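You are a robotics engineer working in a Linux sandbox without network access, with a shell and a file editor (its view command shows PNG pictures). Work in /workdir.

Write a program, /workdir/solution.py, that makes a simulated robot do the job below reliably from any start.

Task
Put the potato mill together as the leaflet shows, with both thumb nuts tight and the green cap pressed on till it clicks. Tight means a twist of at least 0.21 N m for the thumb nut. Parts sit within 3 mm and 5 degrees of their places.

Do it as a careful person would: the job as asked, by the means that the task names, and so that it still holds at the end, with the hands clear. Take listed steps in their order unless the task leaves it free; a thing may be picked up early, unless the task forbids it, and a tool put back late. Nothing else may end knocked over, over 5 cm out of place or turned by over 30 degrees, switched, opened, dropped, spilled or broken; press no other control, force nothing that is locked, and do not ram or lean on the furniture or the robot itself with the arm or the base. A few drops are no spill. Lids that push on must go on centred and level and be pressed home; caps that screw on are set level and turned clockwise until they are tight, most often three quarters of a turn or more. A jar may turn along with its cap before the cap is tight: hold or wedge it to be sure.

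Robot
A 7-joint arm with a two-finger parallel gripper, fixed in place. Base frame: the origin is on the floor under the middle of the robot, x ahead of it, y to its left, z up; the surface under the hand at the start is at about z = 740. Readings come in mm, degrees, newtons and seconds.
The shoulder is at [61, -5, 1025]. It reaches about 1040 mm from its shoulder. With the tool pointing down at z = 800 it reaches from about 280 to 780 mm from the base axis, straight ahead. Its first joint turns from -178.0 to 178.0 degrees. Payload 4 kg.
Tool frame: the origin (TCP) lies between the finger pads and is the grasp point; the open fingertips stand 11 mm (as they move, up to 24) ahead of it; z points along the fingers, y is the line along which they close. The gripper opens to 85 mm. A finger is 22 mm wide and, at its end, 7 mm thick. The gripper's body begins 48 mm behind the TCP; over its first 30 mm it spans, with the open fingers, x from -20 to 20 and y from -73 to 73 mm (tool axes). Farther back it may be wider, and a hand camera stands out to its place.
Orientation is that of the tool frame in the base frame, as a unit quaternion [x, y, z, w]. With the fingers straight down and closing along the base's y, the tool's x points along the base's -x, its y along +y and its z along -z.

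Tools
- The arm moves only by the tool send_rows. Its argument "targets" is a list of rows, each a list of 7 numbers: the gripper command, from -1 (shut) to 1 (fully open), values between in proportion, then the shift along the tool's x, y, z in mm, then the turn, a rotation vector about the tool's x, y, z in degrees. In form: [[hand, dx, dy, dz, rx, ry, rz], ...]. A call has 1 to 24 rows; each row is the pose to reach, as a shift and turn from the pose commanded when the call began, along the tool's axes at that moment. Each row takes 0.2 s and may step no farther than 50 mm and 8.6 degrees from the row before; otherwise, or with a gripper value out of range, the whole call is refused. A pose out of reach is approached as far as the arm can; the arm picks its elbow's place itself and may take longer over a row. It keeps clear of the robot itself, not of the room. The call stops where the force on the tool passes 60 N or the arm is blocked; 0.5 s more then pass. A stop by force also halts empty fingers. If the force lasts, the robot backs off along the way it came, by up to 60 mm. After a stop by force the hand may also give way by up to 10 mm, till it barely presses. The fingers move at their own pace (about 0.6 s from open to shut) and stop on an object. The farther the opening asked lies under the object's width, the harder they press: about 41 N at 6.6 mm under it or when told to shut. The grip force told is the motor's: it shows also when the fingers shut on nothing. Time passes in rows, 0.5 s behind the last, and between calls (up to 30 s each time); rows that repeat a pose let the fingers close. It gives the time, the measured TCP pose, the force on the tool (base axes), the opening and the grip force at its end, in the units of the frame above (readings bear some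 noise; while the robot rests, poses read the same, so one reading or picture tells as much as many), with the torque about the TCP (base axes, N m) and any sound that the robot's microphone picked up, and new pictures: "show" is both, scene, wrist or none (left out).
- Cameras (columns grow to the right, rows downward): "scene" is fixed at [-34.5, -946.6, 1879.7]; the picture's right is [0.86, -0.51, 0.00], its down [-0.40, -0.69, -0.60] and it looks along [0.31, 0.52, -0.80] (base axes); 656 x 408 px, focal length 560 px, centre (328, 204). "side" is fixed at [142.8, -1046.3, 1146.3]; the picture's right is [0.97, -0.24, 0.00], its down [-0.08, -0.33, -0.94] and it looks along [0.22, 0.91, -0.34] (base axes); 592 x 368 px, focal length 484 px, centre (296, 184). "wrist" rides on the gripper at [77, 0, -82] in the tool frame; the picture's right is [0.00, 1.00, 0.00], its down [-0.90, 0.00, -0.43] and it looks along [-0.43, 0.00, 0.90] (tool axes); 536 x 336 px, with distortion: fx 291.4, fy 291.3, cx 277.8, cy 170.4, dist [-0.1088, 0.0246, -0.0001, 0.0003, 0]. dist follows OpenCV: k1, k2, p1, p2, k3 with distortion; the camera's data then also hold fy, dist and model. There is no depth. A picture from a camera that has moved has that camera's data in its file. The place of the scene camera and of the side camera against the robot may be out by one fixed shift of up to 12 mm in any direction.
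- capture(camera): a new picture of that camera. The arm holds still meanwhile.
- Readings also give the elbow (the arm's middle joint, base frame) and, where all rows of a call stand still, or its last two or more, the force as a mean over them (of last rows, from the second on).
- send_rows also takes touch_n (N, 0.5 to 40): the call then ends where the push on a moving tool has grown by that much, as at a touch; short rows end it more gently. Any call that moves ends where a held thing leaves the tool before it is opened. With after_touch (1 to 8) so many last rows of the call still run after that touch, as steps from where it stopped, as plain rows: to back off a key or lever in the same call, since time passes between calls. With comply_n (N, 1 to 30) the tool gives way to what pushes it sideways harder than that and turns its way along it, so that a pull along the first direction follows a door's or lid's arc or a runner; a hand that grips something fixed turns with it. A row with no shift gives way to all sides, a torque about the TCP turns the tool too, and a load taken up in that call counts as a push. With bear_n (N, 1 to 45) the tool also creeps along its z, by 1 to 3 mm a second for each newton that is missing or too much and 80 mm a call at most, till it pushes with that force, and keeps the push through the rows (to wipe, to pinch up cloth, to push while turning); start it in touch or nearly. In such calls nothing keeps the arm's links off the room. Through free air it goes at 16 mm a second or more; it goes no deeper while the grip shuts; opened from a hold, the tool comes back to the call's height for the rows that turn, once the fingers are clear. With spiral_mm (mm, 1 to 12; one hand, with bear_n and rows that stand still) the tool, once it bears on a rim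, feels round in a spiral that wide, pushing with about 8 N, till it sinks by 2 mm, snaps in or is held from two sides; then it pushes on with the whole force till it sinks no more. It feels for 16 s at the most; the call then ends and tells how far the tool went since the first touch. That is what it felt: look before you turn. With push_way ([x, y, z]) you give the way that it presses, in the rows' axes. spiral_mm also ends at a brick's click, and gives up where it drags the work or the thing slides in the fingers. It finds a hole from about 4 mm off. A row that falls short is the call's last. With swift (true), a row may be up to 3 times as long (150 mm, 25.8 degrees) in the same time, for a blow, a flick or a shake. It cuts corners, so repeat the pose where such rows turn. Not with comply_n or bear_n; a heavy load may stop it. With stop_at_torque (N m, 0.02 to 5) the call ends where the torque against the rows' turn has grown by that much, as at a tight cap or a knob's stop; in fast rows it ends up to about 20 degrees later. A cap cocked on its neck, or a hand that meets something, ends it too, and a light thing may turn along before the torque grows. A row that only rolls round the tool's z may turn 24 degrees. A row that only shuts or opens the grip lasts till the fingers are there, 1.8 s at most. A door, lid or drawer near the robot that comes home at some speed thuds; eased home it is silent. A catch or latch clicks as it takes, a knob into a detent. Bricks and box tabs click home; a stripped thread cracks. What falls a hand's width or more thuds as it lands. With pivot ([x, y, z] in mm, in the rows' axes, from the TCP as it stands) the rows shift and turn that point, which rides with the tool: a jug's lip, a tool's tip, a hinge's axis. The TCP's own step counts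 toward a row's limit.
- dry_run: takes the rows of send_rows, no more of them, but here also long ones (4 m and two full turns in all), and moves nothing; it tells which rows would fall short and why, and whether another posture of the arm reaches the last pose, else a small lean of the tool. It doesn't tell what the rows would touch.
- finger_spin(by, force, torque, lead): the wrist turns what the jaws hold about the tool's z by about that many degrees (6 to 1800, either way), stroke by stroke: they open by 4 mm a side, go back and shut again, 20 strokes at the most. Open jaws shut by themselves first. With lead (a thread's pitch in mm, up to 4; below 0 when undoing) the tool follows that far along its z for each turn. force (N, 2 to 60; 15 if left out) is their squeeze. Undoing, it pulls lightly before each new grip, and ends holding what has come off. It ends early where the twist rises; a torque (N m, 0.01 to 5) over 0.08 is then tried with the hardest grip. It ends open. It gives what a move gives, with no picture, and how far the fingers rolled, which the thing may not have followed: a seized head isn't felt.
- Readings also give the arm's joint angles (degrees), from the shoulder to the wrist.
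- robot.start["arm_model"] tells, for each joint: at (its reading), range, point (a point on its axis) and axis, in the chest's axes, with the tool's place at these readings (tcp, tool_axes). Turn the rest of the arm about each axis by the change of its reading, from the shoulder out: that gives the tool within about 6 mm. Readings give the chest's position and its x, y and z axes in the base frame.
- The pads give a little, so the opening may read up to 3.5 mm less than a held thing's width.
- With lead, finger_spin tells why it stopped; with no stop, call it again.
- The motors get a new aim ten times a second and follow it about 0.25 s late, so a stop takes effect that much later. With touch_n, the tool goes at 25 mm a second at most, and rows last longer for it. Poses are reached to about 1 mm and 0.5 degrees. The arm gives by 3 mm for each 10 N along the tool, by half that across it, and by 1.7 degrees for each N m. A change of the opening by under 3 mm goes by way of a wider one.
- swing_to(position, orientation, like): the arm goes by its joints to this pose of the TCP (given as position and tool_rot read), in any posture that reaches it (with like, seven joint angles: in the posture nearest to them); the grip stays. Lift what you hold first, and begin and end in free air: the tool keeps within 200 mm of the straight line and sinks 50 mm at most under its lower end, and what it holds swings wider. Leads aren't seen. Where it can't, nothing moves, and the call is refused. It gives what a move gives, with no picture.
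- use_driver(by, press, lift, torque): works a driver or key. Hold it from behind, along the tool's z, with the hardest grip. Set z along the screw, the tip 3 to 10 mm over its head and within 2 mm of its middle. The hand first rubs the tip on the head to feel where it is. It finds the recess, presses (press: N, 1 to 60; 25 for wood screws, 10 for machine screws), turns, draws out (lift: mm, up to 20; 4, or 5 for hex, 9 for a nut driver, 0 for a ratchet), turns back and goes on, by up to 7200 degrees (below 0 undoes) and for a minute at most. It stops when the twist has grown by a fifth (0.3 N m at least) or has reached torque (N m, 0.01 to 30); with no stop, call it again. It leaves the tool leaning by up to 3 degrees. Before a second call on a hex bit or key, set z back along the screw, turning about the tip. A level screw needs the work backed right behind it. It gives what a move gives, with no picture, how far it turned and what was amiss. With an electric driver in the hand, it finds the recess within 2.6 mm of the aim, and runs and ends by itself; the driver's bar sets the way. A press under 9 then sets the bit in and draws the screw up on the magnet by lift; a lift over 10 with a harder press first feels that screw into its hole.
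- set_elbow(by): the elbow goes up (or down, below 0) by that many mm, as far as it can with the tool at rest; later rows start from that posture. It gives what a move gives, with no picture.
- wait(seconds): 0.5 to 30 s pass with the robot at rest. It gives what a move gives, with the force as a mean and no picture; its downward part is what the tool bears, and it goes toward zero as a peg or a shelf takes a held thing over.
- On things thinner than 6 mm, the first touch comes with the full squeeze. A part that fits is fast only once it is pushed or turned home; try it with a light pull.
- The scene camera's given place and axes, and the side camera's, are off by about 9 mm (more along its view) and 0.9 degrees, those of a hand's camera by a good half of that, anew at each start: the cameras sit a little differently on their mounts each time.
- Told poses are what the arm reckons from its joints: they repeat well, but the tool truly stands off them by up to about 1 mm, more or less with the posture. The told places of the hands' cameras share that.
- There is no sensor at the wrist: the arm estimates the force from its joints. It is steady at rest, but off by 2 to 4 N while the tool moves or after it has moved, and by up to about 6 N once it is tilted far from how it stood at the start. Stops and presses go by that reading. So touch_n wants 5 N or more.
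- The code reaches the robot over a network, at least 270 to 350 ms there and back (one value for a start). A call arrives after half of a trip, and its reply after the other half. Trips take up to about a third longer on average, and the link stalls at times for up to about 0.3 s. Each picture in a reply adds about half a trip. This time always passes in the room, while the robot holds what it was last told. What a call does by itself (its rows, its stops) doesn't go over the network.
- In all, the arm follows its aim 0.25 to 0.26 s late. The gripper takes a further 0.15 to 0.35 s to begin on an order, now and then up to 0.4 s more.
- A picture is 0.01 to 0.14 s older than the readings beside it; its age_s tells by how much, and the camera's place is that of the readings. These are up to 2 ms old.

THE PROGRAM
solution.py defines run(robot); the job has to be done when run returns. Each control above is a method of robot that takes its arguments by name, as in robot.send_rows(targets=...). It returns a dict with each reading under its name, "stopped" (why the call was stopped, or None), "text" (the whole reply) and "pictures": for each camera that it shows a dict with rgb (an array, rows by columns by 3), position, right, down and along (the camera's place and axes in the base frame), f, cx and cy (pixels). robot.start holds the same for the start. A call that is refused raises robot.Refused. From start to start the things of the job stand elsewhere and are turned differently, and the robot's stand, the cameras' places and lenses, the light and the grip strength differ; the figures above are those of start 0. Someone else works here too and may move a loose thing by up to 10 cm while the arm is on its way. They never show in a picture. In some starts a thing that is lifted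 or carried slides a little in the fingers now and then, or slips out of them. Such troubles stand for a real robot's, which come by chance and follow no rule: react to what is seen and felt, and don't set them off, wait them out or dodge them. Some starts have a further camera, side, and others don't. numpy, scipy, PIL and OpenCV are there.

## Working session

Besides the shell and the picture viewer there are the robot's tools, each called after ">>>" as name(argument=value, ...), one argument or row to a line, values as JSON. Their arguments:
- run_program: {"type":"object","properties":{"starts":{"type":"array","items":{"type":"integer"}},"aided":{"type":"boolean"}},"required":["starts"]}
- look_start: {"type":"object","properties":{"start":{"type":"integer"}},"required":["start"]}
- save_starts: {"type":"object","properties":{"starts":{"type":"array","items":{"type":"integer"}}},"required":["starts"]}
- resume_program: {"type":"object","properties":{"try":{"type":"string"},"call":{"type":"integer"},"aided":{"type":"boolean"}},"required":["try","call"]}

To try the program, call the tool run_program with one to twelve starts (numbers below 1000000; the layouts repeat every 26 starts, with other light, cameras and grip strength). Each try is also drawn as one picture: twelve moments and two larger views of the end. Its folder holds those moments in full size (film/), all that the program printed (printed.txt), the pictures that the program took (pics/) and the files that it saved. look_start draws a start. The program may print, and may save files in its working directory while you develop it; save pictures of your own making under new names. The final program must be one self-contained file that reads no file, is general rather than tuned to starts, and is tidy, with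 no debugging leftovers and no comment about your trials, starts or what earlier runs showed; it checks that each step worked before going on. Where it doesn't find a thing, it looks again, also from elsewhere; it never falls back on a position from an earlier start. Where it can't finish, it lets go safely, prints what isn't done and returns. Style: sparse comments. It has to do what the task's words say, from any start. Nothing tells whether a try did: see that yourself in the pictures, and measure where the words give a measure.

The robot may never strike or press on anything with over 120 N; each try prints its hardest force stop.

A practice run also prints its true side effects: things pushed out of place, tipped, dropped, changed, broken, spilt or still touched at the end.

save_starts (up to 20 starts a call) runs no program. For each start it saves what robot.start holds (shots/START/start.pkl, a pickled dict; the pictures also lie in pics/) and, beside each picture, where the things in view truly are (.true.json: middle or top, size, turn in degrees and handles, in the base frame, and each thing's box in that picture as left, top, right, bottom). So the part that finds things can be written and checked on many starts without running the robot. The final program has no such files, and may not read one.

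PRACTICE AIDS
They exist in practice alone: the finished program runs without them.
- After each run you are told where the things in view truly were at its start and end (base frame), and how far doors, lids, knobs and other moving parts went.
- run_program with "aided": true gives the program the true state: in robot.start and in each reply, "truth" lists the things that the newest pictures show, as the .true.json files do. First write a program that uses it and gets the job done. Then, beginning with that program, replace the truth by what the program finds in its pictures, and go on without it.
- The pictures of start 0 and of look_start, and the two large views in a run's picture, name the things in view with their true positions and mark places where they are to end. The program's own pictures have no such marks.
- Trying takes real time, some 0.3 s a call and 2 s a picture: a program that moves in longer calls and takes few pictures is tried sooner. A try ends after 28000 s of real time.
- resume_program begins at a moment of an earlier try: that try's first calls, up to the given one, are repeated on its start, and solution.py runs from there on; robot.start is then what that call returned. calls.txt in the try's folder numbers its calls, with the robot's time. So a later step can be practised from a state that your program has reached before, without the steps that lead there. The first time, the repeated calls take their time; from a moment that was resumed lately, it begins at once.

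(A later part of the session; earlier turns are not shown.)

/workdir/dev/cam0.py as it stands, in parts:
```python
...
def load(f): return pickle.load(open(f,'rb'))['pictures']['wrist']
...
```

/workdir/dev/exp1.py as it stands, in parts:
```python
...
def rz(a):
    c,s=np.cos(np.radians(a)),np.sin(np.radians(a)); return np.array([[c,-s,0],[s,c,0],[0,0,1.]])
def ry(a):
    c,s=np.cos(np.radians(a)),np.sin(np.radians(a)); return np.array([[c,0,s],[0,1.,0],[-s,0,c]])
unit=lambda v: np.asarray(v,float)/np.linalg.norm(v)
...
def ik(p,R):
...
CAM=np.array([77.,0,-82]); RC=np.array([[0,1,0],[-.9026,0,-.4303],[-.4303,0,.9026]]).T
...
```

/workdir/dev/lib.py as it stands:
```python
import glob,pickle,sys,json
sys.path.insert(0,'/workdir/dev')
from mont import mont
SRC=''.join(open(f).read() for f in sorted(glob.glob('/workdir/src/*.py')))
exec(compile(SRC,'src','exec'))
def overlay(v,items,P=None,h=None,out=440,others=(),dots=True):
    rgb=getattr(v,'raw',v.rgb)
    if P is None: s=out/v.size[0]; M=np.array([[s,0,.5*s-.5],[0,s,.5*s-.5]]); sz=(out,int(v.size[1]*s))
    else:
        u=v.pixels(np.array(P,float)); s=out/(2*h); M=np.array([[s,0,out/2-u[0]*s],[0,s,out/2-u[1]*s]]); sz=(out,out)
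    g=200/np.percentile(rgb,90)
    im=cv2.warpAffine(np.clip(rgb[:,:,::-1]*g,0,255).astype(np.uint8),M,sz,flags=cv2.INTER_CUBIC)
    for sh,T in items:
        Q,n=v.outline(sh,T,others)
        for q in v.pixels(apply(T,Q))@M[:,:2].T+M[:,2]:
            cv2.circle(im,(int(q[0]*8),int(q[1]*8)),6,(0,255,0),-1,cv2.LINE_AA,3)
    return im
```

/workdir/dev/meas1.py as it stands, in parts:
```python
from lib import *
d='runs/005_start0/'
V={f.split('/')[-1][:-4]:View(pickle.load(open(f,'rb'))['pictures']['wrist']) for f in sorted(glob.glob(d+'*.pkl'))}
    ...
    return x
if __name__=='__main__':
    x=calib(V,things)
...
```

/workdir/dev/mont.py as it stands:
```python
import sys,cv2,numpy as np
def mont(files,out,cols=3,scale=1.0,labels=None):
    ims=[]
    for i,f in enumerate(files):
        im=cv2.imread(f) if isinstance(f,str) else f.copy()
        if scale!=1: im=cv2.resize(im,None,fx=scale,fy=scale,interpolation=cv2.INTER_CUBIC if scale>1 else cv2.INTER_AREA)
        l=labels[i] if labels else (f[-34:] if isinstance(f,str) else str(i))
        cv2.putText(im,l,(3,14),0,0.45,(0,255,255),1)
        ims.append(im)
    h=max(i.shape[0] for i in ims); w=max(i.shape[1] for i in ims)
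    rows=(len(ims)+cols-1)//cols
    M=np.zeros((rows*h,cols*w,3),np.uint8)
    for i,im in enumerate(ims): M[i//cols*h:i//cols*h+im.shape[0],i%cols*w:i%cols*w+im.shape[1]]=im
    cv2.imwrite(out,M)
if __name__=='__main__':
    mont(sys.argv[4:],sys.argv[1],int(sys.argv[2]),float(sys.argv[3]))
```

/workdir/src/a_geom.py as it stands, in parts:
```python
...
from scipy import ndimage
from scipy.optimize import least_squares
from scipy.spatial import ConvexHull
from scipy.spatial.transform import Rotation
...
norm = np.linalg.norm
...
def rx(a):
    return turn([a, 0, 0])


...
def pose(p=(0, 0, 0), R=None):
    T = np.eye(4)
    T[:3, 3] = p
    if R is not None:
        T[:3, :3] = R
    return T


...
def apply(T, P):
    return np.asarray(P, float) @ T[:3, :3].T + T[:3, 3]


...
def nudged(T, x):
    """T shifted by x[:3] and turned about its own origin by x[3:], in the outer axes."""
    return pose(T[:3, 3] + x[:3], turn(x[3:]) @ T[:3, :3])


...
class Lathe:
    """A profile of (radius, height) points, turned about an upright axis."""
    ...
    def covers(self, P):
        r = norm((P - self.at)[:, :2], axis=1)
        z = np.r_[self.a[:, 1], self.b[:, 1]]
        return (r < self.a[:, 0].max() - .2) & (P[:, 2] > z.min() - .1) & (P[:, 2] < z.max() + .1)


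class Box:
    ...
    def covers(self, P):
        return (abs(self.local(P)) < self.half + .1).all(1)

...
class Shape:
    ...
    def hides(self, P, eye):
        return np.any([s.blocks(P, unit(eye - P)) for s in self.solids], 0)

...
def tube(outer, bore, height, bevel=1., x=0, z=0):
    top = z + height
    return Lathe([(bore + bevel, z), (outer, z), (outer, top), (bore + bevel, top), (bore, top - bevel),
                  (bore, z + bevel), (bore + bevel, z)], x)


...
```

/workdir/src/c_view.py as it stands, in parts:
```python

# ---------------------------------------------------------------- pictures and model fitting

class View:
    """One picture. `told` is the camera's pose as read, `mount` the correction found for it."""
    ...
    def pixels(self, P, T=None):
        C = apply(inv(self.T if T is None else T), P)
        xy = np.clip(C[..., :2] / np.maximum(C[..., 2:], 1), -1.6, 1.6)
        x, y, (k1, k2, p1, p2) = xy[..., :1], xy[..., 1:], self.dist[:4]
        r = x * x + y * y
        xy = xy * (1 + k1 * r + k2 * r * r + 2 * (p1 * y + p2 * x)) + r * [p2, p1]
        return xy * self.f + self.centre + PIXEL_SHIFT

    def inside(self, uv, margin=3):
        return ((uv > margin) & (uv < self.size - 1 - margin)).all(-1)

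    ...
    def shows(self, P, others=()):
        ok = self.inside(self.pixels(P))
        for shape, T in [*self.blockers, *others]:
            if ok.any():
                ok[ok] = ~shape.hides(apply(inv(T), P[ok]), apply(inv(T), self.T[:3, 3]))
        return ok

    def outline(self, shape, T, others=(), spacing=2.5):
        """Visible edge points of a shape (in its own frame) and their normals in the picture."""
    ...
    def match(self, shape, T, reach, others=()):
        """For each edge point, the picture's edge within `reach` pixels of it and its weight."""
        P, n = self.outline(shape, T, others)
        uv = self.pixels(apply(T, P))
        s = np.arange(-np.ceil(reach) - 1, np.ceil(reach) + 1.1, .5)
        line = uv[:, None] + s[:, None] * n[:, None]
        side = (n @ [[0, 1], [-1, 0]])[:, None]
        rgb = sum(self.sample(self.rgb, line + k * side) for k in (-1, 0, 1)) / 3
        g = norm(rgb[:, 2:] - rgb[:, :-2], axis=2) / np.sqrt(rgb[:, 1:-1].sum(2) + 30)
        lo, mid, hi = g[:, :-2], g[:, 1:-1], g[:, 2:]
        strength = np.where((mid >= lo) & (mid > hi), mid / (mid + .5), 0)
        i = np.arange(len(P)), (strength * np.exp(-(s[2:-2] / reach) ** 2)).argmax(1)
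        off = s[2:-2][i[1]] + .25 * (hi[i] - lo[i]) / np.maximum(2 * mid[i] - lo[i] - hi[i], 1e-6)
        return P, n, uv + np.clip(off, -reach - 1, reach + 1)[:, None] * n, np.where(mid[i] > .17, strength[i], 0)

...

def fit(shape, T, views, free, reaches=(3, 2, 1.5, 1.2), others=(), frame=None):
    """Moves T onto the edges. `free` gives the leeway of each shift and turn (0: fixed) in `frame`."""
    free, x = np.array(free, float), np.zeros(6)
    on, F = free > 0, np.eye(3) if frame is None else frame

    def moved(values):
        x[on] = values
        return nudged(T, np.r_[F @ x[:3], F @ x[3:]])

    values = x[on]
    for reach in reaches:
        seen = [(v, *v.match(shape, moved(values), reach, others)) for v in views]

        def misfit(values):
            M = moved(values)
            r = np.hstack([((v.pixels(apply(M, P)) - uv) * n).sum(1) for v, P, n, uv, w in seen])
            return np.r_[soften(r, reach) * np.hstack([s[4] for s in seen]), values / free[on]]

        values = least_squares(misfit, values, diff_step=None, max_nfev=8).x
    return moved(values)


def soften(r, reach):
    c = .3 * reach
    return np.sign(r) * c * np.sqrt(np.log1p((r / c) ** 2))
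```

View /workdir/view/a.png

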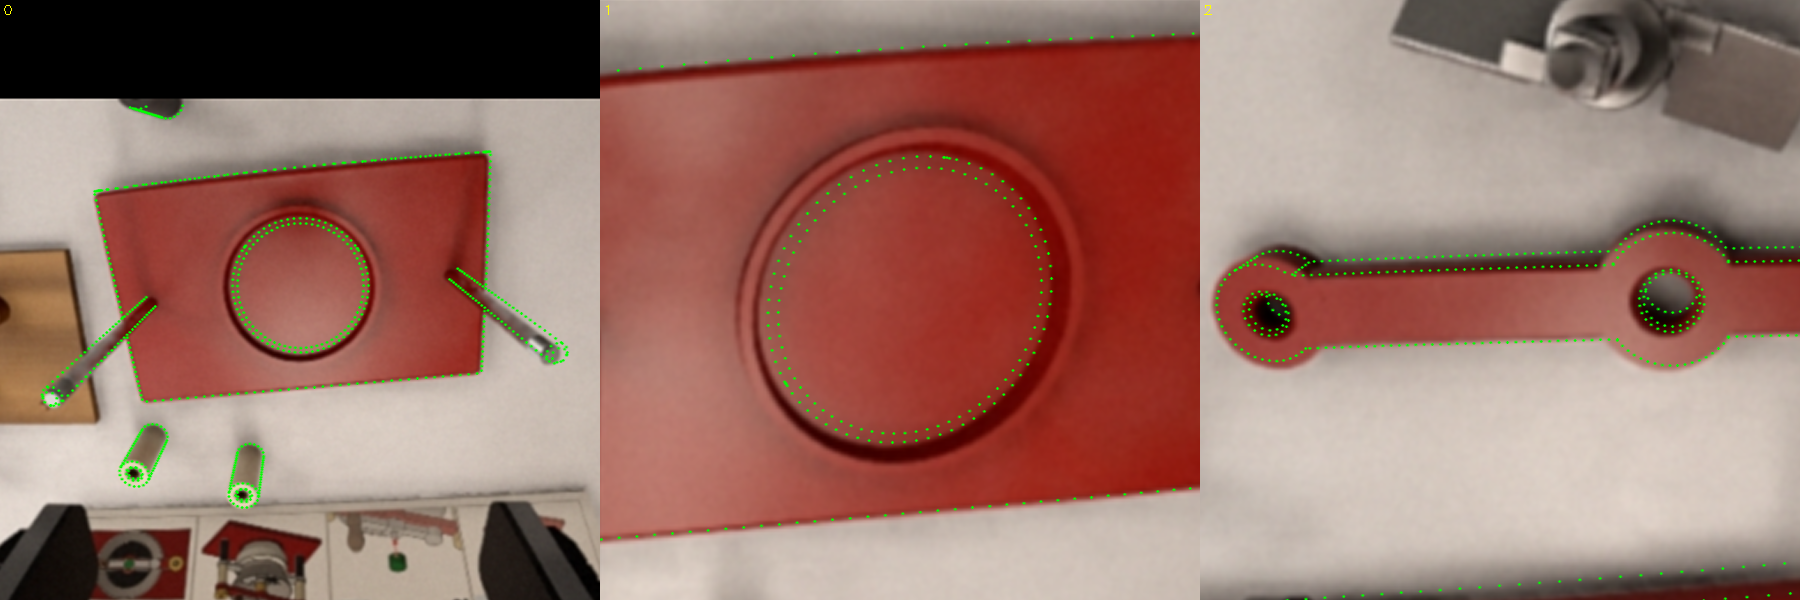

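```bash
cd /workdir; cat > dev/meas2.py <<'E'
from lib import *
import lib
d='runs/005_start0/'
V={f.split('/')[-1][:-4]:View(pickle.load(open(f,'rb'))['pictures']['wrist']) for f in sorted(glob.glob(d+'*.pkl'))}
X0=np.array([1.88,-0.01,6.12,0.02,0.23,0.37])
FING=Shape(Box([0,50,-20],[24,18,64]),Box([0,-50,-20],[24,18,64]),Box([0,62,-50],[40,30,50]),Box([0,-62,-50],[40,30,50]))
RC=np.array([[0,1,0],[-.9026,0,-.4303],[-.4303,0,.9026]]).T
for v in V.values():
    v.T=v.told@nudged(np.eye(4),X0); v.blockers=[(FING,v.T@inv(pose([75,0,-77],RC)))]
spread0=lib.spread
def alledges(solids,eye):
    lib.spread=lambda l,s,most=400:(np.arange(40 if most==70 else 14)+.5)/(40 if most==70 else 14)
    r=[s.edges(eye,.01) for s in solids]; lib.spread=spread0
    return r
class Fixed:
    def __init__(s,P,T,m): s.P,s.T,s.middle=P,T,m
    def edges(s,e,st): return s.P,s.T
def measure(fn,par,T,views,reaches=(5,3,2,1.5,1.2),fixed=(),free=(0,1,5),perview=True,maxd=330):
    keys=[k for k in par if k not in fixed]; x=np.array([par[k] for k in keys],float); x00=x.copy()
    views=[v for v in views if norm(v.T[:3,3]-T[:3,3])<maxd and v.inside(v.pixels(T[:3,3]+[0,0,10]),-60)]
    def un(x): return type('p',(),{**par,**dict(zip(keys,x))})
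    free=list(free); nk=len(keys); nv=len(views)
    x=np.r_[x,np.zeros(len(free)),np.zeros(3*nv)]
    def TT(x,i=None):
        d=np.zeros(6); d[free]=x[nk:nk+len(free)]
        if i is not None: d[:3]+=x[nk+len(free)+3*i:][:3]
        return nudged(T,d)
    for reach in reaches:
        sol=fn(un(x)); sh=Shape(*sol); obs=[]
        for i,v in enumerate(views):
            M=TT(x,i); eye=apply(inv(M),v.T[:3,3]); E=alledges(sol,eye)
            keep=np.hstack([~np.any([o.covers(P)&(o is not s) for o in sol],0) for s,(P,_) in zip(sol,E)])
            P=np.vstack([e[0] for e in E]); W=np.vstack([e[1] for e in E])
            keep&=~sh.hides(P,eye); keep&=v.shows(apply(M,P))
            if keep.sum()<5: continue
            Q,n,uv,w=v.match(Fixed(P[keep],W[keep],sh.middle),M,reach)
            obs.append((i,v,eye,keep,n,uv,w))
        cache={}
        def f(x):
            key=x[:nk].tobytes()
            if key not in cache:
                sol=fn(un(x)); cache[key]=[np.vstack([e[0] for e in alledges(sol,o[2])]) for o in obs]
            r=[]
            for (i,v,eye,keep,n,uv,w),P in zip(obs,cache[key]):
                if len(P)!=len(keep): r.append(w*0+.3); continue
                r.append(soften(((v.pixels(apply(TT(x,i),P[keep]))-uv)*n).sum(1),reach)*w)
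            return np.r_[np.hstack(r),x[nk+len(free):]/.6,(x[:nk]-x00)/3]
        x=least_squares(f,x,max_nfev=4).x
    print(fn.__name__,nv,'views',{k:round(float(a),1) for k,a in zip(keys,x)},'pose',x[nk:nk+len(free)].round(1),'viewshift',x[nk+len(free):].reshape(-1,3).std(0).round(2))
    return Shape(*fn(un(x))),[TT(x,i) for i in range(nv)],views
Tp=lambda x,y,a,z=740: pose([x,y,z],rz(a))
def show(res,k=2,h=None):
    sh,Ts,views=res; out=[]
    sc=[len(v.outline(sh,T)[0]) for v,T in zip(views,Ts)]
    for i in np.argsort(sc)[::-1][:k]:
        c=apply(Ts[i],sh.middle); out.append(overlay(views[i],[(sh,Ts[i])],c,h or 1.1*sh.radius*291/norm(c-views[i].T[:3,3])))
    return out
def base(p): return [Box([0,0,p.t/2],[235,140,p.t]),Lathe([(p.ro,p.t),(p.ro,p.h),(p.ri,p.h),(p.ri,p.t)])]+[Lathe([(p.pr,p.t),(p.pr,p.cz),(p.tr,p.top),(0,p.top)],x) for x in (p.px,-p.px)]
def bridge(p): return [Box([48,0,p.t/2],[76,p.w,p.t]),Box([-48,0,p.t/2],[76,p.w,p.t]),tube(p.mr,p.mb,p.t,p.bv),tube(p.er,p.eb,p.t,p.bv,x=p.x),tube(p.er,p.eb,p.t,p.bv,x=-p.x)]
def sleeve(p): return [tube(p.r,p.b,p.h,p.bv)]
def cap(p): return [Lathe([(0,0),(p.r,0),(p.r,p.h-p.c),(p.r-p.c,p.h),(0,p.h)])]
def sieve(p): return [Lathe([(0,0),(p.r,0),(p.r,p.t),(p.hr,p.t),(p.hr,p.h),(p.b+p.bv,p.h),(p.b,p.h-p.bv),(p.b,p.t),(0,p.t)])]
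if __name__=='__main__':
    vs=list(V.values()); ims=[]
    ims+=show(measure(base,dict(t=14,ro=47,ri=44,h=21,pr=4,cz=160,tr=2.8,top=162,px=96),Tp(440,-166,-85),vs,maxd=400),1)
    ims+=show(measure(bridge,dict(t=12,w=18,mr=16,mb=6.5,bv=1,er=12,eb=4.5,x=96),Tp(279,-95,-89),vs),1)
    ims+=show(measure(sleeve,dict(r=10,b=4.5,h=60,bv=1),Tp(570,-433,0),vs,free=(0,1)),1)
    ims+=show(measure(sleeve,dict(r=10,b=4.5,h=52,bv=1),Tp(555,-277,0),vs,free=(0,1)),1)
    ims+=show(measure(sleeve,dict(r=14.8,b=4.2,h=15,bv=1),Tp(339,-552,0),vs,free=(0,1)),1)
    ims+=show(measure(sleeve,dict(r=11.3,b=6.4,h=24,bv=1),Tp(418,-561,0),vs,free=(0,1)),1)
    ims+=show(measure(cap,dict(r=10,h=18,c=1),Tp(375,-381,0),vs,free=(0,1)),1)
    ims+=show(measure(sieve,dict(r=46,t=3,hr=10,h=19,b=4.5,bv=1),Tp(246,-359,0),vs,free=(0,1)),1)
    mont(ims,'view/a.png',4)
E
time python dev/meas2.py; python - <<'E'
import sys; sys.path.insert(0,'dev')
from lib import *
for s in pickle.load(open('runs/006_start10/survey.pkl','rb')):
    o=s['o']; v=View(s['pic'])
    M=inv(pose(o['position'],Rotation.from_quat(o['tool_rot']).as_matrix()))@v.told
    print(M[:3,3].round(1),M[:3,2].round(4))
E
```

```text
base 20 views {'t': 14.0, 'ro': 46.7, 'ri': 43.7, 'h': 20.9, 'pr': 3.8, 'cz': 159.2, 'tr': 3.3, 'top': 160.0, 'px': 95.5} pose [-147.   147.2 -147.6] viewshift [0.08 0.07 0.03]
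bridge 12 views {'t': 10.9, 'w': 17.2, 'mr': 17.0, 'mb': 6.6, 'bv': 1.8, 'er': 13.9, 'eb': 4.3, 'x': 94.4} pose [ 0.2 -0.1  0. ] viewshift [0.29 0.76 0.08]
sleeve 8 views {'r': 9.7, 'b': 5.2, 'h': 59.6, 'bv': -0.1} pose [ 0.7 -0.6] viewshift [0.33 0.27 0.32]
sleeve 10 views {'r': 9.8, 'b': 4.0, 'h': 51.2, 'bv': 0.0} pose [ 0.1 -0.2] viewshift [0.16 0.69 0.14]
sleeve 11 views {'r': 14.7, 'b': 4.1, 'h': 14.6, 'bv': 0.5} pose [-0.2  0.2] viewshift [0.2  0.26 0.09]
sleeve 13 views {'r': 11.3, 'b': 6.2, 'h': 24.2, 'bv': 1.0} pose [0.4 0.4] viewshift [0.28 0.24 0.19]
cap 11 views {'r': 9.6, 'h': 14.6, 'c': -0.1} pose [0.4 0.2] viewshift [0.26 0.25 0.24]
sieve 3 views {'r': 46.0, 't': 2.8, 'hr': 11.0, 'h': 18.7, 'b': 4.3, 'bv': 1.6} pose [-0.2  0.1] viewshift [0.04 0.12 0.09]
[ 75.    1.1 -81. ] [-4.309e-01 -6.000e-04  9.024e-01]
[  -4.8  602.4 -567.2] [-0.1173 -0.5428  0.8316]
[ 75.7   1.2 -81.9] [-4.305e-01 -3.000e-04  9.026e-01]
[ 75.7   1.4 -81.3] [-4.317e-01  5.000e-04  9.020e-01]
[ 75.5   0.7 -80.4] [-0.431   0.0011  0.9023]
[ 75.1   0.5 -81.1] [-4.289e-01  7.000e-04  9.034e-01]
[ 74.6   0.5 -81.5] [-4.308e-01  4.000e-04  9.025e-01]
real	0m14.603s
user	0m22.191s
sys	0m0.117s
```

View /workdir/view/a.png

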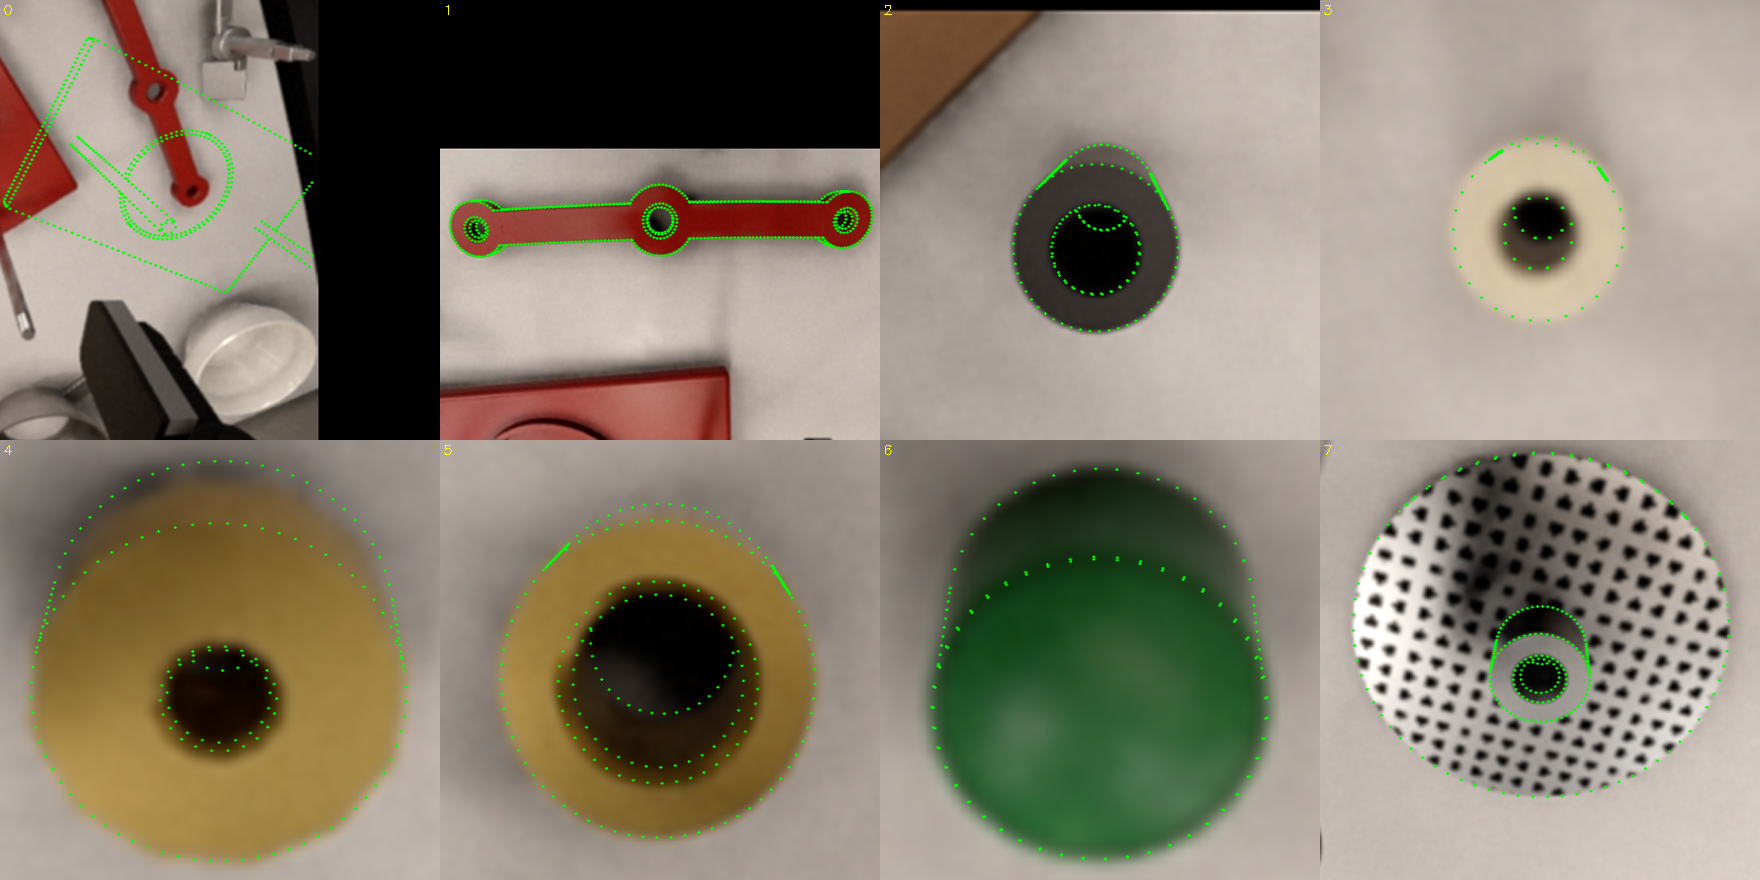

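```bash
cd /workdir; python - <<'E'
import re
s=open('src/c_view.py').read()
s=s.replace('''        g = norm(rgb[:, 2:] - rgb[:, :-2], axis=2) / np.sqrt(rgb[:, 1:-1].sum(2) + 30)
        lo, mid, hi = g[:, :-2], g[:, 1:-1], g[:, 2:]
        strength = np.where((mid >= lo) & (mid > hi), mid / (mid + .5), 0)
''','''        g = norm(rgb[:, 2:] - rgb[:, :-2], axis=2)
        lo, mid, hi = g[:, :-2], g[:, 1:-1], g[:, 2:]
        contrast = mid / np.sqrt(rgb[:, 2:-2].sum(2) + 30)
        strength = np.where((mid >= lo) & (mid > hi) & (contrast > .17), contrast / (contrast + .5), 0)
''').replace("np.where(mid[i] > .17, strength[i], 0)","strength[i]")
i=s.index('def fit(')
s=s[:i]+'''def descend(misfit, x, weight, leeway, scale):
    """Robust Gauss-Newton steps; each x stays near 0 as far as its leeway says."""
    for _ in range(2):
        r = misfit(x)
        J = np.stack([(misfit(x + d) - r) / .01 for d in .01 * np.eye(len(x))], 1)
        for _ in range(2):
            w = weight / (1 + (r / scale) ** 2)
            step = -np.linalg.solve(J.T * w @ J + np.diag(leeway ** -2.), J.T @ (w * r) + x / leeway ** 2)
            x, r = x + step, r + J @ step
    return x


def fit(shape, T, views, leeway, reaches=(3, 2, 1.5, 1.2), others=(), frame=np.eye(3)):
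    """Moves T onto the edges. `leeway` is that of each shift and turn in `frame` (0: fixed)."""
    leeway = np.array(leeway, float)
    axes = np.kron(np.eye(2), frame)[:, leeway > 0]
    x = np.zeros(axes.shape[1])
    for reach in reaches:
        seen = [(v, *v.match(shape, nudged(T, axes @ x), reach, others)) for v in views]

        def misfit(x):
            M = nudged(T, axes @ x)
            return np.hstack([((v.pixels(apply(M, P)) - uv) * n).sum(1) for v, P, n, uv, _ in seen])

        x = descend(misfit, x, np.hstack([s[4] for s in seen]), leeway[leeway > 0], .4 * reach)
    return nudged(T, axes @ x)
'''
open('src/c_view.py','w').write(s)
s=open('src/a_geom.py').read().replace("from scipy.optimize import least_squares\n",""); open('src/a_geom.py','w').write(s)
s=open('dev/meas2.py').read()
s=s.replace("r.append(soften(((v.pixels(apply(TT(x,i),P[keep]))-uv)*n).sum(1),reach)*w)","r.append(((v.pixels(apply(TT(x,i),P[keep]))-uv)*n).sum(1))").replace("r.append(w*0+.3)","r.append(w*0)")
s=s.replace("return np.r_[np.hstack(r),x[nk+len(free):]/.6,(x[:nk]-x00)/3]","return np.hstack(r)")
s=s.replace("x=least_squares(f,x,max_nfev=4).x","o0=np.r_[x00,np.zeros(len(x)-nk)]; x=o0+descend(lambda d:f(o0+d),x-o0,np.hstack([o[-1] for o in obs]),np.r_[np.full(nk+len(free),2.),np.full(3*nv,.3)],.4*reach)")
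i=s.index("if __name__")
s=s[:i]+'''def nut(p): return [Lathe([(p.b,0),(p.br,0),(p.br,p.bh),(p.r,p.bh),(p.r,p.h),(p.b+p.bv,p.h),(p.b,p.h-p.bv),(p.b,0)])]
def bowl(p): return [Lathe([(0,0),(p.r0,0),(p.r1,p.z1),(p.r,p.h),(p.ri,p.h),(p.r1-3,p.z1),(p.rb,p.zb),(0,p.zb)])]
def hopper(p): return [Lathe([(p.a,0),(p.o,0),(p.o,p.zo),(p.r,p.h),(p.ri,p.h),(p.k,p.zk),(p.k,p.zl),(p.a,p.zl),(p.a,0)])]+[s for k in(1,-1) for s in (Box([k*69,0,(p.e0+p.e1)/2],[36,p.w,p.e1-p.e0]),tube(p.er,p.eb,p.e1-p.e0,1.2,k*p.x,p.e0))]
def spindle(p): return [Lathe([(0,0),(p.pr,0),(p.pr,p.h0),(p.hr,p.h0),(p.hr,p.h1),(p.sr,p.h1),(p.sr,p.s1),(0,p.s1)]),Box([0,0,(p.s1+p.q1)/2],[p.q,p.q,p.q1-p.s1]),Lathe([(p.tr,p.q1),(p.tr,p.top-1.5),(p.tt,p.top),(0,p.top)])]+[Box([k*(p.b0+p.b1)/2,k*p.by,p.bz],[p.b1-p.b0,p.bw,2],rx(k*p.ba)) for k in(1,-1)]
def crank(p): return [Box([0,0,p.hh/2],[p.hw,p.hw,p.hh]),Box([0,0,p.hh/2],[p.q,p.q,p.hh+.5]),Box([30,0,p.az],[40,p.aw,p.at]),Box([-28,0,p.az],[36,p.aw,p.at]),Lathe([(0,0),(p.cr,0),(p.cr,p.ch-2),(p.cr-2,p.ch),(0,p.ch)],p.cx),Lathe([(0,0),(p.k0,0),(p.k0,14),(p.k1,p.z1),(p.k2,p.z2),(p.k3,p.kh),(0,p.kh)],p.kx)]
def stand(p): return [Box([0,0,p.t/2],[200,125,p.t])]
if __name__=='__main__':
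    vs=list(V.values()); ims=[]
    ims+=show(measure(base,dict(t=14,ro=47,ri=44,h=21,pr=4,cz=160,tr=2.8,top=162,px=94),Tp(440,-166,-85),vs,maxd=400),1)
    measure(bridge,dict(t=12,w=18,mr=16,mb=6.5,bv=1,er=14,eb=4.5,x=94),Tp(279,-95,-89),vs)
    measure(sleeve,dict(r=10,b=4.5,h=60,bv=1),Tp(570,-433,0),vs,free=(0,1))
    measure(sleeve,dict(r=10,b=4.5,h=52,bv=1),Tp(555,-277,0),vs,free=(0,1))
    ims+=show(measure(nut,dict(r=14.8,b=4.2,h=15,bv=1,br=9,bh=4),Tp(339,-552,0),vs,free=(0,1)),1)
    ims+=show(measure(bowl,dict(r0=40,r1=55,z1=25,r=60,h=52,ri=57,rb=38,zb=4),Tp(285,186,0),vs,free=(0,1)),2)
    ims+=show(measure(hopper,dict(a=40,o=50,zo=8,r=69,h=52,ri=66,k=47,zk=10,zl=4,e0=0,e1=8,w=16,er=13,eb=4.5,x=94),Tp(505,189,-161),vs,reaches=(8,5,3,2,1.5)),3)
    ims+=show(measure(spindle,dict(pr=4,h0=14,hr=11,h1=24,sr=6,s1=68,q=9,q1=82,tr=3,tt=2.2,top=95,b0=13,b1=42,by=0,bz=11,bw=28,ba=-35),Tp(222,-105,73),vs,reaches=(8,5,3,2,1.5)),3)
    ims+=show(measure(crank,dict(hh=14,hw=22,q=10,az=6,aw=14,at=8,cr=11,ch=18,cx=-52,k0=8,k1=6,z1=22,k2=10,z2=40,k3=5,kh=50,kx=53),Tp(313,-484,-156),vs,reaches=(8,5,3,2,1.5)),2)
    mont(ims,'view/a.png',4)
'''
open('dev/meas2.py','w').write(s)
E
time python dev/meas2.py
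```

```text
base 20 views {'t': 14.3, 'ro': 46.5, 'ri': 43.5, 'h': 19.8, 'pr': 3.9, 'cz': 159.6, 'tr': 3.0, 'top': 161.3, 'px': 94.6} pose [ 0.6 -0.4  0.1] viewshift [0.34 0.29 0.16]
bridge 12 views {'t': 11.5, 'w': 17.2, 'mr': 17.0, 'mb': 6.7, 'bv': 1.8, 'er': 13.9, 'eb': 4.5, 'x': 94.2} pose [ 0.2 -0.1  0. ] viewshift [0.29 0.72 0.08]
sleeve 8 views {'r': 9.9, 'b': 5.4, 'h': 59.8, 'bv': -0.0} pose [ 0.5 -0.4] viewshift [0.23 0.14 0.09]
sleeve 10 views {'r': 9.8, 'b': 4.3, 'h': 50.9, 'bv': 0.0} pose [ 0.2 -0.3] viewshift [0.13 0.61 0.12]
nut 11 views {'r': 14.7, 'b': 4.9, 'h': 14.6, 'bv': 0.0, 'br': 9.0, 'bh': 4.5} pose [-0.2 -0. ] viewshift [0.19 0.22 0.12]
bowl 4 views {'r0': 40.3, 'r1': 54.9, 'z1': 25.1, 'r': 58.8, 'h': 51.1, 'ri': 58.8, 'rb': 39.0, 'zb': 2.6} pose [ 1.  -1.6] viewshift [0.32 0.14 0.16]
hopper 9 views {'a': 39.1, 'o': 50.0, 'zo': 10.8, 'r': 68.9, 'h': 52.0, 'ri': 65.5, 'k': 47.9, 'zk': 10.0, 'zl': 0.6, 'e0': 0.1, 'e1': 7.9, 'w': 20.7, 'er': 13.0, 'eb': 4.9, 'x': 93.9} pose [ 0.8 -1.6 -0.1] viewshift [0.4  0.16 0.15]
spindle 12 views {'pr': 4.0, 'h0': 13.1, 'hr': 11.3, 'h1': 26.1, 'sr': 5.9, 's1': 69.1, 'q': 7.8, 'q1': 82.5, 'tr': 3.0, 'tt': 2.3, 'top': 94.0, 'b0': 12.6, 'b1': 41.7, 'by': 0.4, 'bz': 8.9, 'bw': 27.2, 'ba': -30.5} pose [ 0.4 -0.3 -0.5] viewshift [0.33 0.49 0.17]
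crank 9 views {'hh': 13.7, 'hw': 21.1, 'q': 9.5, 'az': 4.9, 'aw': 11.8, 'at': 9.7, 'cr': 10.7, 'ch': 16.5, 'cx': -51.7, 'k0': 8.8, 'k1': 6.3, 'z1': 25.7, 'k2': 10.9, 'z2': 39.5, 'k3': 6.0, 'kh': 50.0, 'kx': 51.9} pose [ 0.2  0.7 -0. ] viewshift [0.24 0.2  0.06]
real	0m20.059s
user	0m25.177s
sys	0m0.250s
```

View /workdir/view/a.png

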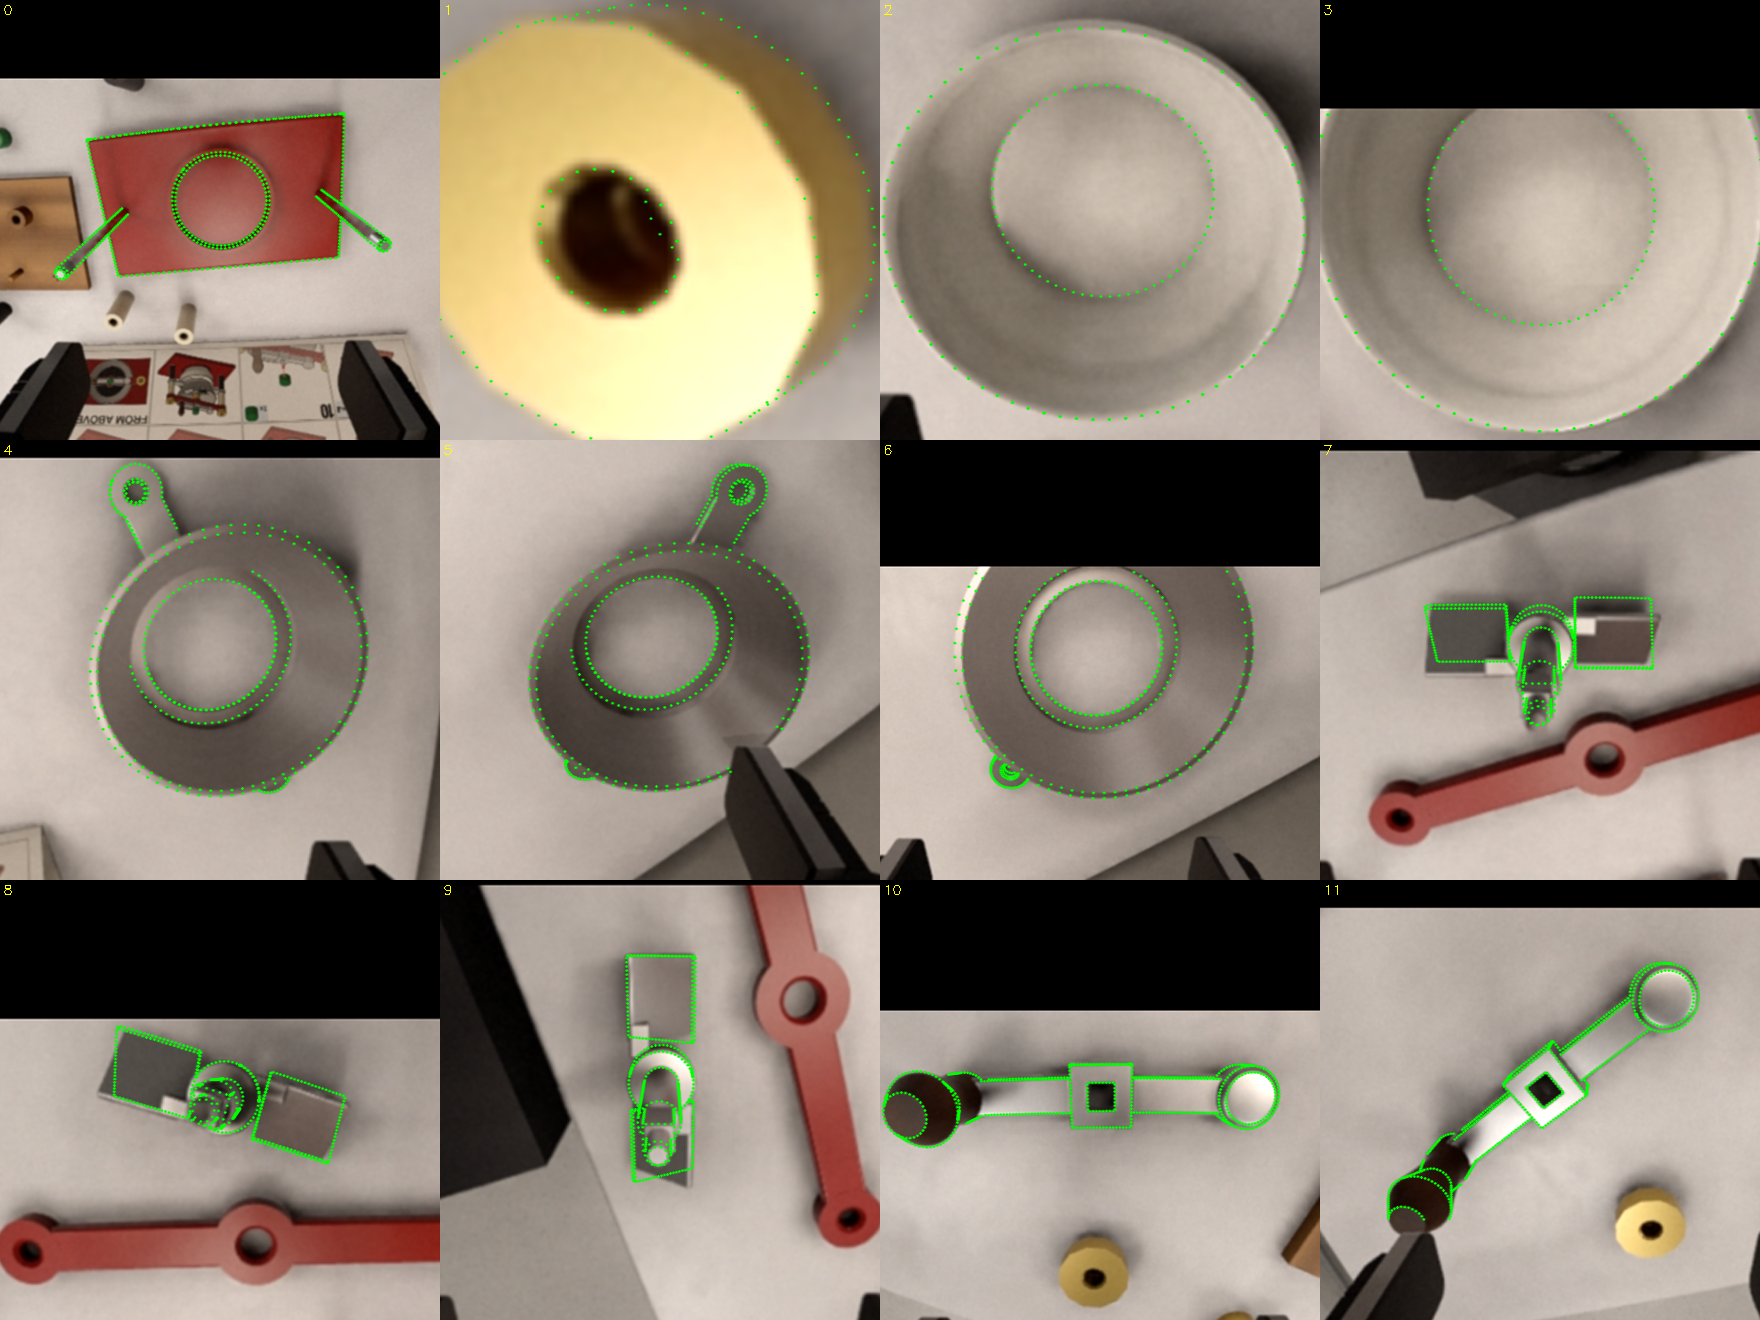

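```bash
cd /workdir
cat > solution.py < dev/exp1.py; cat >> solution.py <<'E'
def run(robot):
    shots={}; st={'o':robot.start}
    def swing(p,R,q):
        st['o']=robot.swing_to(position=p.tolist(),orientation=Rot.from_matrix(R).as_quat().tolist(),like=q.tolist())
    def rows(p,g=1,**kw):
        o=st['o']; R=Rot.from_quat(o['tool_rot']).as_matrix(); d=R.T@(p-np.array(o['position'])); n=int(np.linalg.norm(d)/40)+1
        st['o']=robot.send_rows(targets=[[g,*(d*k/n).tolist(),0,0,0] for k in range(1,n+1)],**kw)
        if st['o']['stopped']: print(st['o']['stopped'])
    def shot(n):
        c=robot.capture(camera='wrist'); shots[n]=dict(o=st['o'],pic=c['pictures']['wrist'])
    def look(name,tgt,az,el,dist,flip=False):
        al=rz(az)@ry(el)[:,0]; r=unit(np.cross([0,0,1.],al))*(-1 if flip else 1); R=np.c_[r,np.cross(al,r),al]@RC.T
        p=np.array(tgt,float)-al*dist-R@CAM; up=p*[1,1,0]+[0,0,990]
        q=ik(up,R)
        if q is None or ik(p,R) is None: print(name,'no ik'); return
        try: swing(up,R,q)
        except robot.Refused as e: print(name,e); return
        rows(p); shot(name); print(name,np.round(st['o']['joint angles'])); rows(up)
    look('sp1',[319,423,752],60,88,170,True); look('sp2',[319,423,752],-10,65,170,True); look('sp3',[319,423,752],130,65,170,True); look('sp4',[319,423,752],220,70,180,False)
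    look('nut',[507,281,748],-10,22,150); look('nut2',[507,281,748],-30,25,140); look('crank',[507,417,760],-25,35,200); look('sieve',[393,303,748],-25,28,180)
    look('bowl',[-108,314,765],195,30,260); look('hop',[-147,645,765],150,30,270); look('cap',[-161,484,749],170,28,160)
    R=rz(60)@np.diag([1.,-1,-1]); p=np.array([420,330,900.]); swing(p+[0,0,90],R,ik(p+[0,0,90],R)); rows(p)
    for i,g in enumerate((1,0.2,-0.3,-0.53,-1)):
        st['o']=robot.send_rows(targets=[[g,0,0,0,0,0,0]]); shot(f'w{i}'); print(g,st['o']['gripper_width'],st['o']['position'],shots[f'w{i}']['pic']['position'],st['o']['time_s'])
    for i in range(6):
        t=p+[i%2*1.5*i,0,-5*i]; rows(t,-1); a=st['o']['position']; st['o']=robot.wait(seconds=0.5); shot(f'r{i}')
        print(t,a,st['o']['position'],shots[f'r{i}']['pic']['position']-R@CAM,st['o']['tool_rot'],st['o']['force'])
    print(st['o']['text'])
    pickle.dump(shots,open('shots.pkl','wb'))
E
```

```text
(no output)
```

>>> run_program(
  starts=[10],
  aided=true,
)

```text
start 10: the program ran to its end; ended at 135 s after 70 calls; force stops 0; side effects: none; picture: runs/007_start10/film.png
truly, at the start (base frame, mm): mill base middle [191.0, 483.0, 821.0], turned 14.0 degrees; catch bowl middle [-108.0, 314.0, 766.0], turned 118.0 degrees; mill hopper middle [-147.0, 645.0, 766.0], turned -94.0 degrees; sieve disc middle [393.0, 303.0, 749.0], turned -13.0 degrees; paddle spindle middle [319.0, 423.0, 749.0], turned -71.0 degrees; brass collar middle [622.0, 470.0, 752.0], turned -131.0 degrees; black sleeve middle [325.0, 596.0, 749.0], turned 92.0 degrees; cream sleeve middle [434.0, 466.0, 776.0], turned 178.0 degrees; black sleeve middle [264.0, 276.0, 770.0], turned 121.0 degrees; cream sleeve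 middle [542.0, 471.0, 776.0], turned 170.0 degrees; bridge bar middle [136.0, 336.0, 746.0], turned -178.0 degrees; mill crank middle [507.0, 417.0, 765.0], turned 5.0 degrees; thumb nut middle [507.0, 281.0, 747.0], turned 155.0 degrees; thumb nut middle [533.0, 344.0, 747.0], turned -111.0 degrees; end cap middle [-161.0, 484.0, 749.0], turned -73.0 degrees; leaflet middle [183.0, 729.0, 873.0], turned 2.0 degrees
truly, at the end (base frame, mm): mill base middle [191.0, 483.0, 821.0], turned 14.0 degrees; catch bowl middle [-108.0, 314.0, 766.0], turned 118.0 degrees; mill hopper middle [-147.0, 645.0, 766.0], turned -94.0 degrees; sieve disc middle [393.0, 303.0, 749.0], turned -13.0 degrees; paddle spindle middle [319.0, 423.0, 749.0], turned -71.0 degrees; brass collar middle [622.0, 470.0, 752.0], turned -131.0 degrees; black sleeve middle [325.0, 596.0, 749.0], turned 92.0 degrees; cream sleeve middle [434.0, 466.0, 776.0], turned 178.0 degrees; black sleeve middle [264.0, 276.0, 770.0], turned 121.0 degrees; cream sleeve middle [542.0, 471.0, 776.0], turned 170.0 degrees; bridge bar middle [136.0, 336.0, 746.0], turned -178.0 degrees; mill crank middle [507.0, 417.0, 765.0], turned 5.0 degrees; thumb nut middle [507.0, 281.0, 747.0], turned 155.0 degrees; thumb nut middle [533.0, 344.0, 747.0], turned -111.0 degrees; end cap middle [-161.0, 484.0, 749.0], turned -73.0 degrees; parts stand middle [465.0, 528.0, 756.0], turned 0.0 degrees
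sp1 no ik
sp2 [  93.   52.    1.  101.   58.   58. -150.]
sp3 [ 23.  55.  -1.  97. -56.  62. 149.]
sp4 [ 59.  36.  -0. 101.   3.  39. -22.]
nut [ 64.  45.  10. 119.  93.  32.  24.]
nut2 [ 59.  48.   5. 103.  59.  43.  44.]
crank [63. 49.  0. 78. 36. 57. 71.]
sieve [ 76.  41.   4. 112.  51.  45.  40.]
bowl [ 72.  32.  -2. 112. -33.  60. -36.]
hop [ 81.  40.  -5.  94. -46.  41. -80.]
cap [ 86.  45.  -8. 106. -58.  36. -51.]
1 85.2 [419.4, 329.2, 900.6] [458.3 394.3 981.2] 108.5
0.2 51.2 [419.3, 329.2, 900.5] [458.4 394.3 981.2] 110.6
-0.3 30.0 [419.3, 329.2, 900.5] [458.3 394.3 981.2] 112.7
-0.53 20.0 [419.3, 329.2, 900.5] [458.3 394.3 981.2] 114.4
-1 0.0 [419.3, 329.2, 900.5] [458.3 394.3 981.2] 116.4
[420. 330. 900.] [420.5, 330.7, 899.7] [420.4, 330.6, 899.9] [421.         328.81604391 898.3       ] [0.866, 0.499, 0.001, 0.0] [0.1, -1.5, 0.5]
[421.5 330.  895. ] [421.1, 330.0, 895.2] [421.1, 330.0, 895.2] [421.8        328.11604391 893.8       ] [0.866, 0.499, 0.001, 0.0] [0.6, -2.0, 1.2]
[420. 330. 890.] [419.7, 330.2, 889.9] [419.8, 330.1, 890.2] [420.5        328.61604391 888.7       ] [0.866, 0.499, 0.001, 0.0] [-0.3, -0.3, 0.8]
[424.5 330.  885. ] [424.5, 330.1, 884.4] [424.4, 330.2, 884.8] [425.         328.51604391 883.6       ] [0.866, 0.499, 0.001, 0.0] [-0.5, 0.4, -0.1]
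[420. 330. 880.] [420.4, 329.3, 879.3] [420.4, 329.2, 879.4] [421.         327.41604391 878.2       ] [0.866, 0.499, 0.001, 0.0] [-0.5, -2.4, 0.0]
[427.5 330.  875. ] [427.4, 330.1, 875.2] [427.2, 330.2, 875.2] [427.8        328.41604391 874.        ] [0.866, 0.499, 0.001, 0.0] [-1.6, 1.7, -0.8]
time_s: 134.2
position: [427.2, 330.2, 875.2]
tool_rot: [0.866, 0.499, 0.001, 0.0]
force: [-1.6, 1.7, -0.8]
mean force: [-1.72, 1.73, -0.37]
wrist_torque: [-0.28, 0.05, 0.02]
gripper_width: 0.0
gripper_force: 17.1
joint angles: [41.4, 34.8, -0.7, 91.4, 0.6, 53.7, 17.6]
elbow: [244.0, 155.1, 1370.1]
chest position: [0.1, -0.0, 1024.8]
chest axes: [[1.0, 0.0, 0.0], [0.0, 1.0, 0.0], [0.0, 0.0, 1.0]]
hardest press of base, trunk or arm so far: 54 N
```

```bash
cd /workdir; cat > dev/meas3.py <<'E'
from meas2 import *
S=pickle.load(open('runs/007_start10/shots.pkl','rb'))
W={k:View(s['pic']) for k,s in S.items()}
for k,s in S.items():
    t=[l for l in s['o']['text'].split('\n') if 'hardest' in l]
    if t: print(k,t,s['o']['elbow']); break
for v in W.values(): v.blockers=[(FING,v.T@inv(pose([75,0,-80],RC)))]
if __name__=='__main__':
    L=[('sp2',[319,423,752],100),('sp3',[319,423,752],100),('sp4',[319,423,752],100),('nut',[507,281,748],45),('crank',[507,417,760],100),('sieve',[393,303,748],85),('bowl',[-108,314,765],80),('hop',[-147,645,765],125),('cap',[-161,484,749],30)]
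    ims=[overlay(W[k],[],P,h) for k,P,h in L]+[overlay(W[k],[]) for k in ('w0','w2','w4')]
    mont(ims,'view/a.png',4)
E
python dev/meas3.py
```

```text
sp3 ['hardest press of base, trunk or arm so far: 54 N'] [378.0, 127.9, 1268.0]
```

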